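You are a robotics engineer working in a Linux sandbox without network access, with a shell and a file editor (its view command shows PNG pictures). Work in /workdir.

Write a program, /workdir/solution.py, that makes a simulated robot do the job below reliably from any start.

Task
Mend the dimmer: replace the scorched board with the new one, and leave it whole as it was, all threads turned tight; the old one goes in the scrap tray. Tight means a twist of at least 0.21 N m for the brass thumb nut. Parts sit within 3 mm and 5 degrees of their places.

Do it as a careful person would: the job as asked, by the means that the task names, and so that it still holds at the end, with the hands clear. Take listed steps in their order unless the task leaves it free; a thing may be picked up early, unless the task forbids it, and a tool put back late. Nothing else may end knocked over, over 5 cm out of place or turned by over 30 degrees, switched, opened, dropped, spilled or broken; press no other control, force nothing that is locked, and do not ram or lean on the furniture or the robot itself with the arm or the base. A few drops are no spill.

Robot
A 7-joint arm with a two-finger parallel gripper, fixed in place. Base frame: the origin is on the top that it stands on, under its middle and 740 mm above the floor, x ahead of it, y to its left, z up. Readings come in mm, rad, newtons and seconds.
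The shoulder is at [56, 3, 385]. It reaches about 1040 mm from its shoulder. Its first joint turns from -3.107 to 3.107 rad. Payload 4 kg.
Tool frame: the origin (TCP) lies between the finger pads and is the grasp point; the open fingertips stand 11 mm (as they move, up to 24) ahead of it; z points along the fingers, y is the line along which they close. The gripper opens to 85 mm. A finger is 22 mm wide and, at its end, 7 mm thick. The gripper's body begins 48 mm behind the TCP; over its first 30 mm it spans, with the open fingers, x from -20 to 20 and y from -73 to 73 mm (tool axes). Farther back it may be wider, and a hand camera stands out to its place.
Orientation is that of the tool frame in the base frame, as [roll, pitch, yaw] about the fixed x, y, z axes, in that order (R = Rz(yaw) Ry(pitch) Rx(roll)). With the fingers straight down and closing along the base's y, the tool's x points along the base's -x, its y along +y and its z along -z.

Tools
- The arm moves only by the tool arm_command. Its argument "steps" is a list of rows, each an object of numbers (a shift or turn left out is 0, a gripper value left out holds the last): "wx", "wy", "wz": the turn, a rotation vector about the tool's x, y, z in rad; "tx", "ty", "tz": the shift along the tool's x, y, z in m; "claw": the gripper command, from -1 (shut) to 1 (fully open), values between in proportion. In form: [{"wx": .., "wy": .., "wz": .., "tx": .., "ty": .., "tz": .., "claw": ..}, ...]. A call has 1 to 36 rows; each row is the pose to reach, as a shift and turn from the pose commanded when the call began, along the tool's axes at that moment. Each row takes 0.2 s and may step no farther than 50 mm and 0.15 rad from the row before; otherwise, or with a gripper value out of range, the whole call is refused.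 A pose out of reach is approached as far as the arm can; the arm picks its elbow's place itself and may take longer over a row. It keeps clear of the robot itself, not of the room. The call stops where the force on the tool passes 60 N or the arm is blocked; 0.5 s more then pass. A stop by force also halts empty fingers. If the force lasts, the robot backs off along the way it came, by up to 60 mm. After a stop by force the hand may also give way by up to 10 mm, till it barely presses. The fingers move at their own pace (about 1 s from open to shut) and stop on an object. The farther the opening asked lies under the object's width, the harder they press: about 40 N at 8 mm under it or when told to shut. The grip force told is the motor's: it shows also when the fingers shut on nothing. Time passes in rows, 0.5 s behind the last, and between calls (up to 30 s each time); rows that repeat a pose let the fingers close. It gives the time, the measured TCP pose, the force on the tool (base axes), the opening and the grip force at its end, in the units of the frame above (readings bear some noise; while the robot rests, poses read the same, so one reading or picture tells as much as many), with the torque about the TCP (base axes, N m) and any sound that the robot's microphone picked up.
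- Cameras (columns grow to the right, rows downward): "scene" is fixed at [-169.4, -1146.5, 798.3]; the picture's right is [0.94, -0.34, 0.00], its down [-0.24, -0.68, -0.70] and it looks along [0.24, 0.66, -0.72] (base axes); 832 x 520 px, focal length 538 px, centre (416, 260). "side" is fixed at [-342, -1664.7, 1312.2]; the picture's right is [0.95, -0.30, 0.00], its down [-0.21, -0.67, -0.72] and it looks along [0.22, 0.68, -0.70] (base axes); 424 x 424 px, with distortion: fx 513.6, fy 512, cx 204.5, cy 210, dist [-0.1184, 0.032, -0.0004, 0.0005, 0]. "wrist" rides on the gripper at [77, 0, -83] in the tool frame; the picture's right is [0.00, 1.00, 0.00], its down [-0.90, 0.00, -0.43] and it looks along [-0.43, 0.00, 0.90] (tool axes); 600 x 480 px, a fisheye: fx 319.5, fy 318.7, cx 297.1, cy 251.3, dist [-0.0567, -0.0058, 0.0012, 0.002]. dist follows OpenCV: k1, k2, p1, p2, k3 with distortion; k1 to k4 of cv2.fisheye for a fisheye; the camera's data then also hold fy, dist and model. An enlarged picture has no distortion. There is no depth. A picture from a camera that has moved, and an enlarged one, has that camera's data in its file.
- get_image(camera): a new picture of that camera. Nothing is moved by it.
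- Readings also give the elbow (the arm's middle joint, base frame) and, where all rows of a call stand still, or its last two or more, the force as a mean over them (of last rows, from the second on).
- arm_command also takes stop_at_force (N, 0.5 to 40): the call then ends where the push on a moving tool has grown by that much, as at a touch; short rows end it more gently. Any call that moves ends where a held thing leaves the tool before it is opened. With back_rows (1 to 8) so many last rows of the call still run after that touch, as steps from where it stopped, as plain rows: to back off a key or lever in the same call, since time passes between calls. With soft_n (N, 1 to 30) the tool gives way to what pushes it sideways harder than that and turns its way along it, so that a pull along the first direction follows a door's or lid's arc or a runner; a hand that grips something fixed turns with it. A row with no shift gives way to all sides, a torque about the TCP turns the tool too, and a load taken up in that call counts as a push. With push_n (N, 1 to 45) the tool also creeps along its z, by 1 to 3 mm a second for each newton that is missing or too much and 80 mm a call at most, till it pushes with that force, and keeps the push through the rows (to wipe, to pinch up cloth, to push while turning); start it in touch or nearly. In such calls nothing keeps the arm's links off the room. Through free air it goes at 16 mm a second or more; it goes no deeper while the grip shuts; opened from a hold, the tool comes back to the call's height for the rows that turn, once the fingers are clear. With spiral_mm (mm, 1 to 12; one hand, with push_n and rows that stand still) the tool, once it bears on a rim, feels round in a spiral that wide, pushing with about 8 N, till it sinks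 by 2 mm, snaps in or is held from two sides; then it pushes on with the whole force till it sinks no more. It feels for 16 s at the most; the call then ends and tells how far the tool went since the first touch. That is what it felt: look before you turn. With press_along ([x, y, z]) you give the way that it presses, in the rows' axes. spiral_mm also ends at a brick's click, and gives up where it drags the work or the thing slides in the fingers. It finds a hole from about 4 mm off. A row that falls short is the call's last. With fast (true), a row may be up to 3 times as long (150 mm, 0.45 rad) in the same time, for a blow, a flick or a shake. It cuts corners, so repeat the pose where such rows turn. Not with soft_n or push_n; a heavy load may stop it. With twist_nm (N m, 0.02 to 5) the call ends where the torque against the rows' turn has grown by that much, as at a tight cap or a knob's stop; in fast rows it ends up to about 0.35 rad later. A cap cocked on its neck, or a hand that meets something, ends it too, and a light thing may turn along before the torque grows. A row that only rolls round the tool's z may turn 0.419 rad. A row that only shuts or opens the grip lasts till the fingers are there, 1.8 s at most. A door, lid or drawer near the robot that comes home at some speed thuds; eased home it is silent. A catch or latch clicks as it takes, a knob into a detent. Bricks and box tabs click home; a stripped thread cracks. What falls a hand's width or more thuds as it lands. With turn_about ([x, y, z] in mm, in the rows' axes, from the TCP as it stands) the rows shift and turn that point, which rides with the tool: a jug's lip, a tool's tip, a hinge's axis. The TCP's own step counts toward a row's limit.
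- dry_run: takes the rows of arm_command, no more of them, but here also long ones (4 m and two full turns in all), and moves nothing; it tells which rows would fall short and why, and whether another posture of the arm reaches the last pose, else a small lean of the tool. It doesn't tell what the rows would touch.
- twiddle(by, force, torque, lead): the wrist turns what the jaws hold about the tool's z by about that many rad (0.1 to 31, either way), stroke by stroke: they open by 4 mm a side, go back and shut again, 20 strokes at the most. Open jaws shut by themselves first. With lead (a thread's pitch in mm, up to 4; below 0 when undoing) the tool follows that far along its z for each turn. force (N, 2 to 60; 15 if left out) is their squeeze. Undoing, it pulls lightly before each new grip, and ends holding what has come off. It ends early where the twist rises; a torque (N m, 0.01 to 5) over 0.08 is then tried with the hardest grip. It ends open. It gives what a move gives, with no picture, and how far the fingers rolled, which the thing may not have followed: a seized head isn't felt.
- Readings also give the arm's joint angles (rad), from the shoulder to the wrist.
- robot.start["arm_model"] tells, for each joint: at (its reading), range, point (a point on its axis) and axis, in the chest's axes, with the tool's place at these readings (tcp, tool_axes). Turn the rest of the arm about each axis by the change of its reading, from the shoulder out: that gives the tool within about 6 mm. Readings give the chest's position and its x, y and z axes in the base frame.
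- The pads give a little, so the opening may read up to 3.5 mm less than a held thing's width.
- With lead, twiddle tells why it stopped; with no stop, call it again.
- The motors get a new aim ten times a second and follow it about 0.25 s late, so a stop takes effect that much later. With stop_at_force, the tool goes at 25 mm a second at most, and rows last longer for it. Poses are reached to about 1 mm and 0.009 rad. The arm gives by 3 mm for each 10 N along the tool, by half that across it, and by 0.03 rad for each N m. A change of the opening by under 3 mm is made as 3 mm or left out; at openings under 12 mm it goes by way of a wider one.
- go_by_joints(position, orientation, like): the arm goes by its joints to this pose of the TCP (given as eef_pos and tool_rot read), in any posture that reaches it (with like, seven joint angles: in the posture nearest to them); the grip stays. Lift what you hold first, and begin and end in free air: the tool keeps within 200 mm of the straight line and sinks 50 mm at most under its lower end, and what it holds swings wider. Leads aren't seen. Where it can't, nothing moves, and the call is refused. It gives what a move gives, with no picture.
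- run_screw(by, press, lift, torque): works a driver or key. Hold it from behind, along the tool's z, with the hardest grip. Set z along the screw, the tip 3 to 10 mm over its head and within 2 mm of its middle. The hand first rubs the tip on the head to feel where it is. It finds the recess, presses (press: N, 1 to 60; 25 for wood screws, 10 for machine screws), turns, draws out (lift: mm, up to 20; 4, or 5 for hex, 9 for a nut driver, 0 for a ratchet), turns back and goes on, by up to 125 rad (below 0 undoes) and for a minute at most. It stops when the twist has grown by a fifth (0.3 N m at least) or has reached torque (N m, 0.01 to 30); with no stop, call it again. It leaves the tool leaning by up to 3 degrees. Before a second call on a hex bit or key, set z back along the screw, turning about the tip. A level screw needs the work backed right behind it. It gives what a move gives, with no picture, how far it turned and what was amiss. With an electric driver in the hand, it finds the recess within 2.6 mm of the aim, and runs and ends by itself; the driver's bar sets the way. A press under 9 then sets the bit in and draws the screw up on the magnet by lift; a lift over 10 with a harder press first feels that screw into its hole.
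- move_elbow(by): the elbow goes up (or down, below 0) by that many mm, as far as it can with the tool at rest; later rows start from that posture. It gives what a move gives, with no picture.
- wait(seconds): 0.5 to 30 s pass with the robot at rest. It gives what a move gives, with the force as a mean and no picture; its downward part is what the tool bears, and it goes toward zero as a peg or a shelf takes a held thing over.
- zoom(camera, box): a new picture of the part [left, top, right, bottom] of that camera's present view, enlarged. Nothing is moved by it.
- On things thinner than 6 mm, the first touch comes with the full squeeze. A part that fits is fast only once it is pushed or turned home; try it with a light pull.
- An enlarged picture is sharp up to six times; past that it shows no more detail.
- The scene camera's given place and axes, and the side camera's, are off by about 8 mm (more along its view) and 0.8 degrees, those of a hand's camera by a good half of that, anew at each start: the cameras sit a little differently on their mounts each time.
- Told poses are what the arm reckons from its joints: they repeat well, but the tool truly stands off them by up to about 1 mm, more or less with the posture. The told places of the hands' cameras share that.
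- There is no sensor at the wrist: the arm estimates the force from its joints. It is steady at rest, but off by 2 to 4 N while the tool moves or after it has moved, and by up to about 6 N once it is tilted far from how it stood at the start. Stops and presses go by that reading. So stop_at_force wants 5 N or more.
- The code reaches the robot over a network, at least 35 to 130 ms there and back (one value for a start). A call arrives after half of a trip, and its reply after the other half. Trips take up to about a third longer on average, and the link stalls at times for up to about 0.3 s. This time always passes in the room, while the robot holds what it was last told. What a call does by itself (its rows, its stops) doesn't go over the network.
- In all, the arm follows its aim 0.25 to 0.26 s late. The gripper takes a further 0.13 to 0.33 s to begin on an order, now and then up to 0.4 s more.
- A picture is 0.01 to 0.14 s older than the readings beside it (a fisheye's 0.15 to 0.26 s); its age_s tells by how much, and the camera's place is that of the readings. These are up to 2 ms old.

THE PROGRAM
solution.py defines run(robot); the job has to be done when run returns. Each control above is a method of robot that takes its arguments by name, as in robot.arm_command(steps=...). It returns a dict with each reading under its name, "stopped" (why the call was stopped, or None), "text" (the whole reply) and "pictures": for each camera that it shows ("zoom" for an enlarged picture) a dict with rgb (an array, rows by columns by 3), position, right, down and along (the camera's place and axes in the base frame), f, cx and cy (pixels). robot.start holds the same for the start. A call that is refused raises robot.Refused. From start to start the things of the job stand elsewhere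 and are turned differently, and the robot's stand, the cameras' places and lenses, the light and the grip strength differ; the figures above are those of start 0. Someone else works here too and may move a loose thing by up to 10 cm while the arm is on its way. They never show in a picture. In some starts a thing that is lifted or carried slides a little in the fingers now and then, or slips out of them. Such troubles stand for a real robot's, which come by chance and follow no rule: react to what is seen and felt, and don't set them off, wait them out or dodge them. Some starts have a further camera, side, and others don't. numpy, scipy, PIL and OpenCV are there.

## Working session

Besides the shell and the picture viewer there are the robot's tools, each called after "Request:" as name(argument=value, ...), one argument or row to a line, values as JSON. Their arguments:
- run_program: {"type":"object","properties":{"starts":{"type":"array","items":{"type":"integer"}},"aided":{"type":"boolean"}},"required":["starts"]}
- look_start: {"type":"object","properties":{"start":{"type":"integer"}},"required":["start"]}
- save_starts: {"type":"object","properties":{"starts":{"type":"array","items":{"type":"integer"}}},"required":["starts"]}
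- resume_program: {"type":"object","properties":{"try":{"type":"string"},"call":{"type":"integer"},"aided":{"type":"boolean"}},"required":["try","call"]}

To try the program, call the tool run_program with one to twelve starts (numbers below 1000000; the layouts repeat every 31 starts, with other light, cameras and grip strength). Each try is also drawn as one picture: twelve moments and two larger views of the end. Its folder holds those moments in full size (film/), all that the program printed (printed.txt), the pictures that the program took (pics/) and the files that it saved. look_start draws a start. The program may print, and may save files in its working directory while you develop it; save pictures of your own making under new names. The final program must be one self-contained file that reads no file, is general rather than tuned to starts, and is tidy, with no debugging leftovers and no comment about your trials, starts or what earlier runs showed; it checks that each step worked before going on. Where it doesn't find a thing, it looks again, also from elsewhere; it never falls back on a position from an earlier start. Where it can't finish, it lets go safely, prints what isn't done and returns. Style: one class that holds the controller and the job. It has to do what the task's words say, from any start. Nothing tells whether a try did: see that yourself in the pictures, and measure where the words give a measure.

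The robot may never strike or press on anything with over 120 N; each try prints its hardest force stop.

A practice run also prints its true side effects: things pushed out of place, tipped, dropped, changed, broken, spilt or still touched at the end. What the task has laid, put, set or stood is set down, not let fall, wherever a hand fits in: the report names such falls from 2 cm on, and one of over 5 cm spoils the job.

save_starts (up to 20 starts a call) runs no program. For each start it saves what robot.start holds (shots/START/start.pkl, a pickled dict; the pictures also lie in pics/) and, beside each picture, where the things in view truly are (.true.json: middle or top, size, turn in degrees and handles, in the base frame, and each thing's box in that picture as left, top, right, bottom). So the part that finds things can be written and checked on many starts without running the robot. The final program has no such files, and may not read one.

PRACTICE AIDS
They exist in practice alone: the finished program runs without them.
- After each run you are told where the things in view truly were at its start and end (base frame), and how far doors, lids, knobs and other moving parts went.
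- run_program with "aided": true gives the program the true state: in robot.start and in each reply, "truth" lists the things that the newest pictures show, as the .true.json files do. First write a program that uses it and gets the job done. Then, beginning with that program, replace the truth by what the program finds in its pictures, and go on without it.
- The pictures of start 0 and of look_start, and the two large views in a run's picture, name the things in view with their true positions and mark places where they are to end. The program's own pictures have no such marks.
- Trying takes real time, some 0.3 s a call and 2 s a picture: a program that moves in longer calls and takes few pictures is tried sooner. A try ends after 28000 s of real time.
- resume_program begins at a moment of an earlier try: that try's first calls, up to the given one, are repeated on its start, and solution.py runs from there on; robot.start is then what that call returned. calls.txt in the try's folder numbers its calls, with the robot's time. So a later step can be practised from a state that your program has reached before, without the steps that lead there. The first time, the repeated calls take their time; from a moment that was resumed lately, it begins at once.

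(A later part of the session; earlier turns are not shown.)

View /workdir/v/a.png

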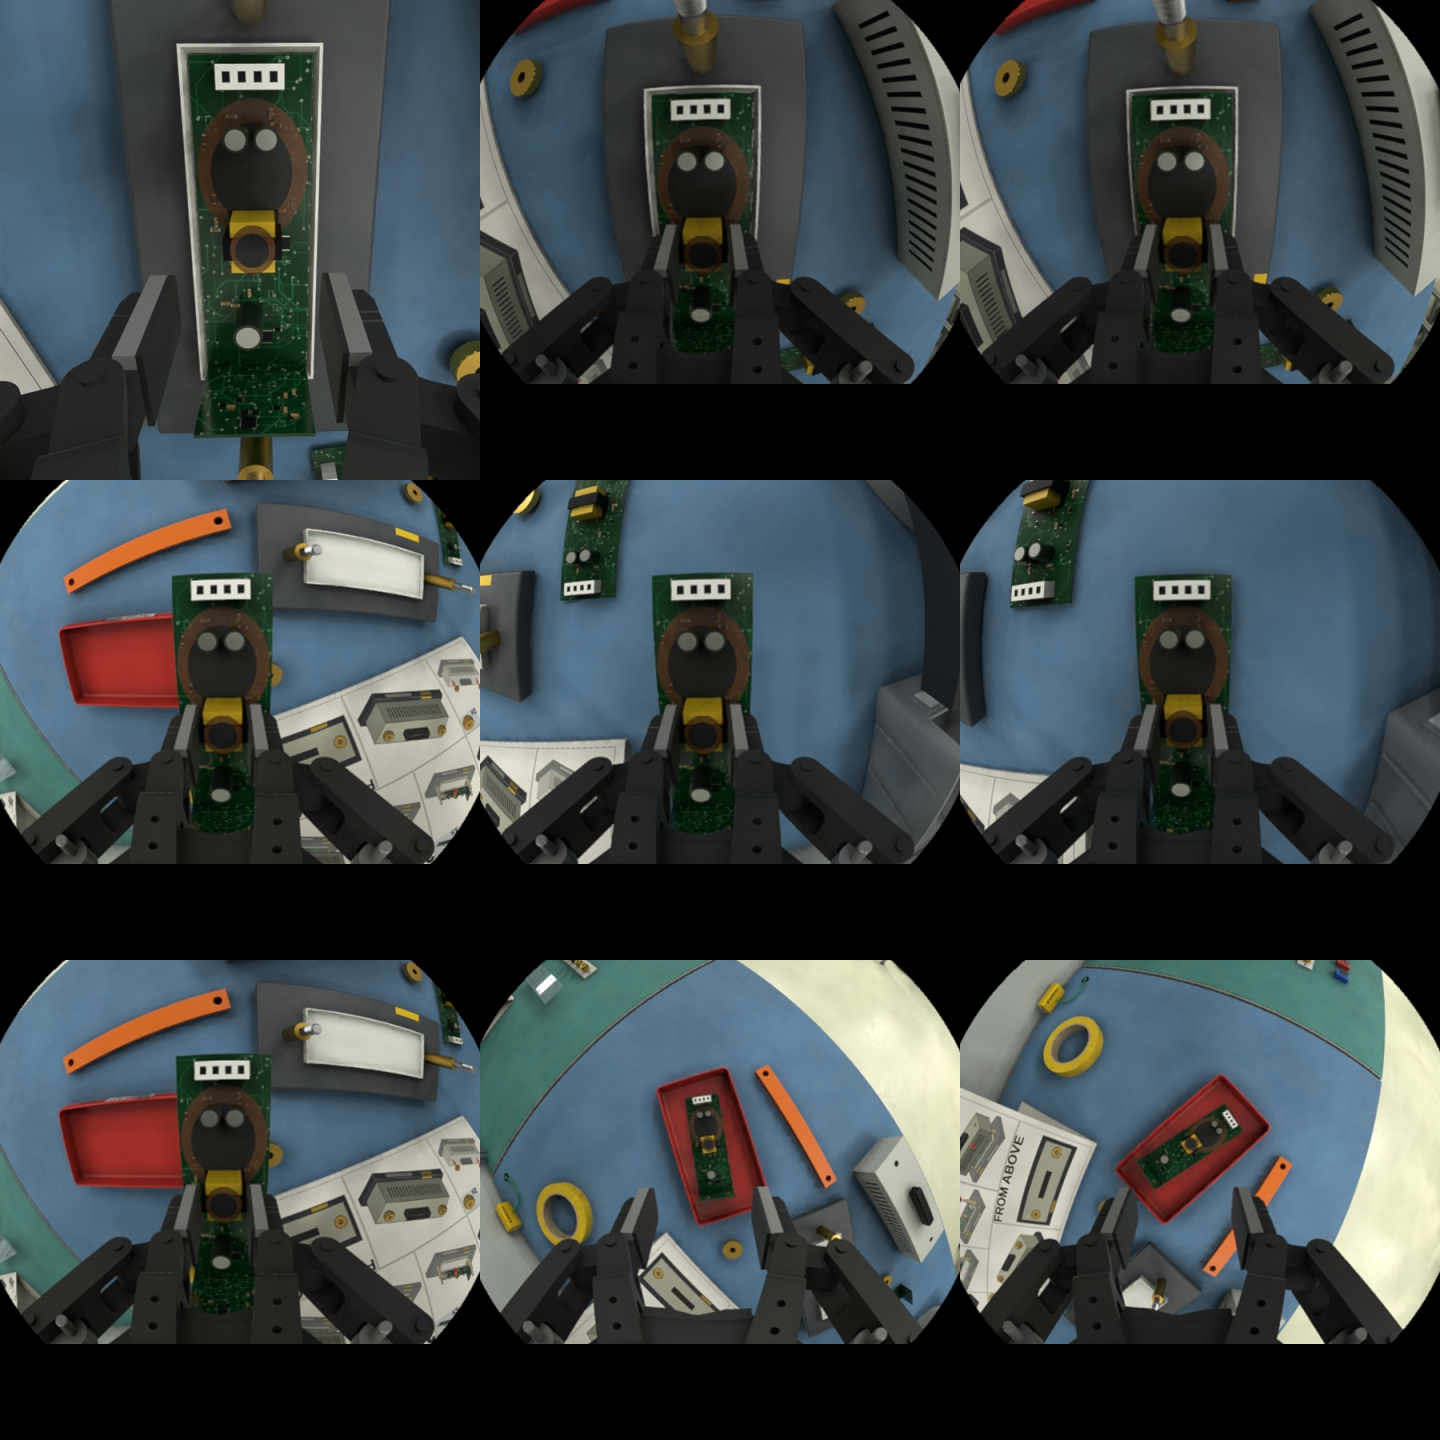

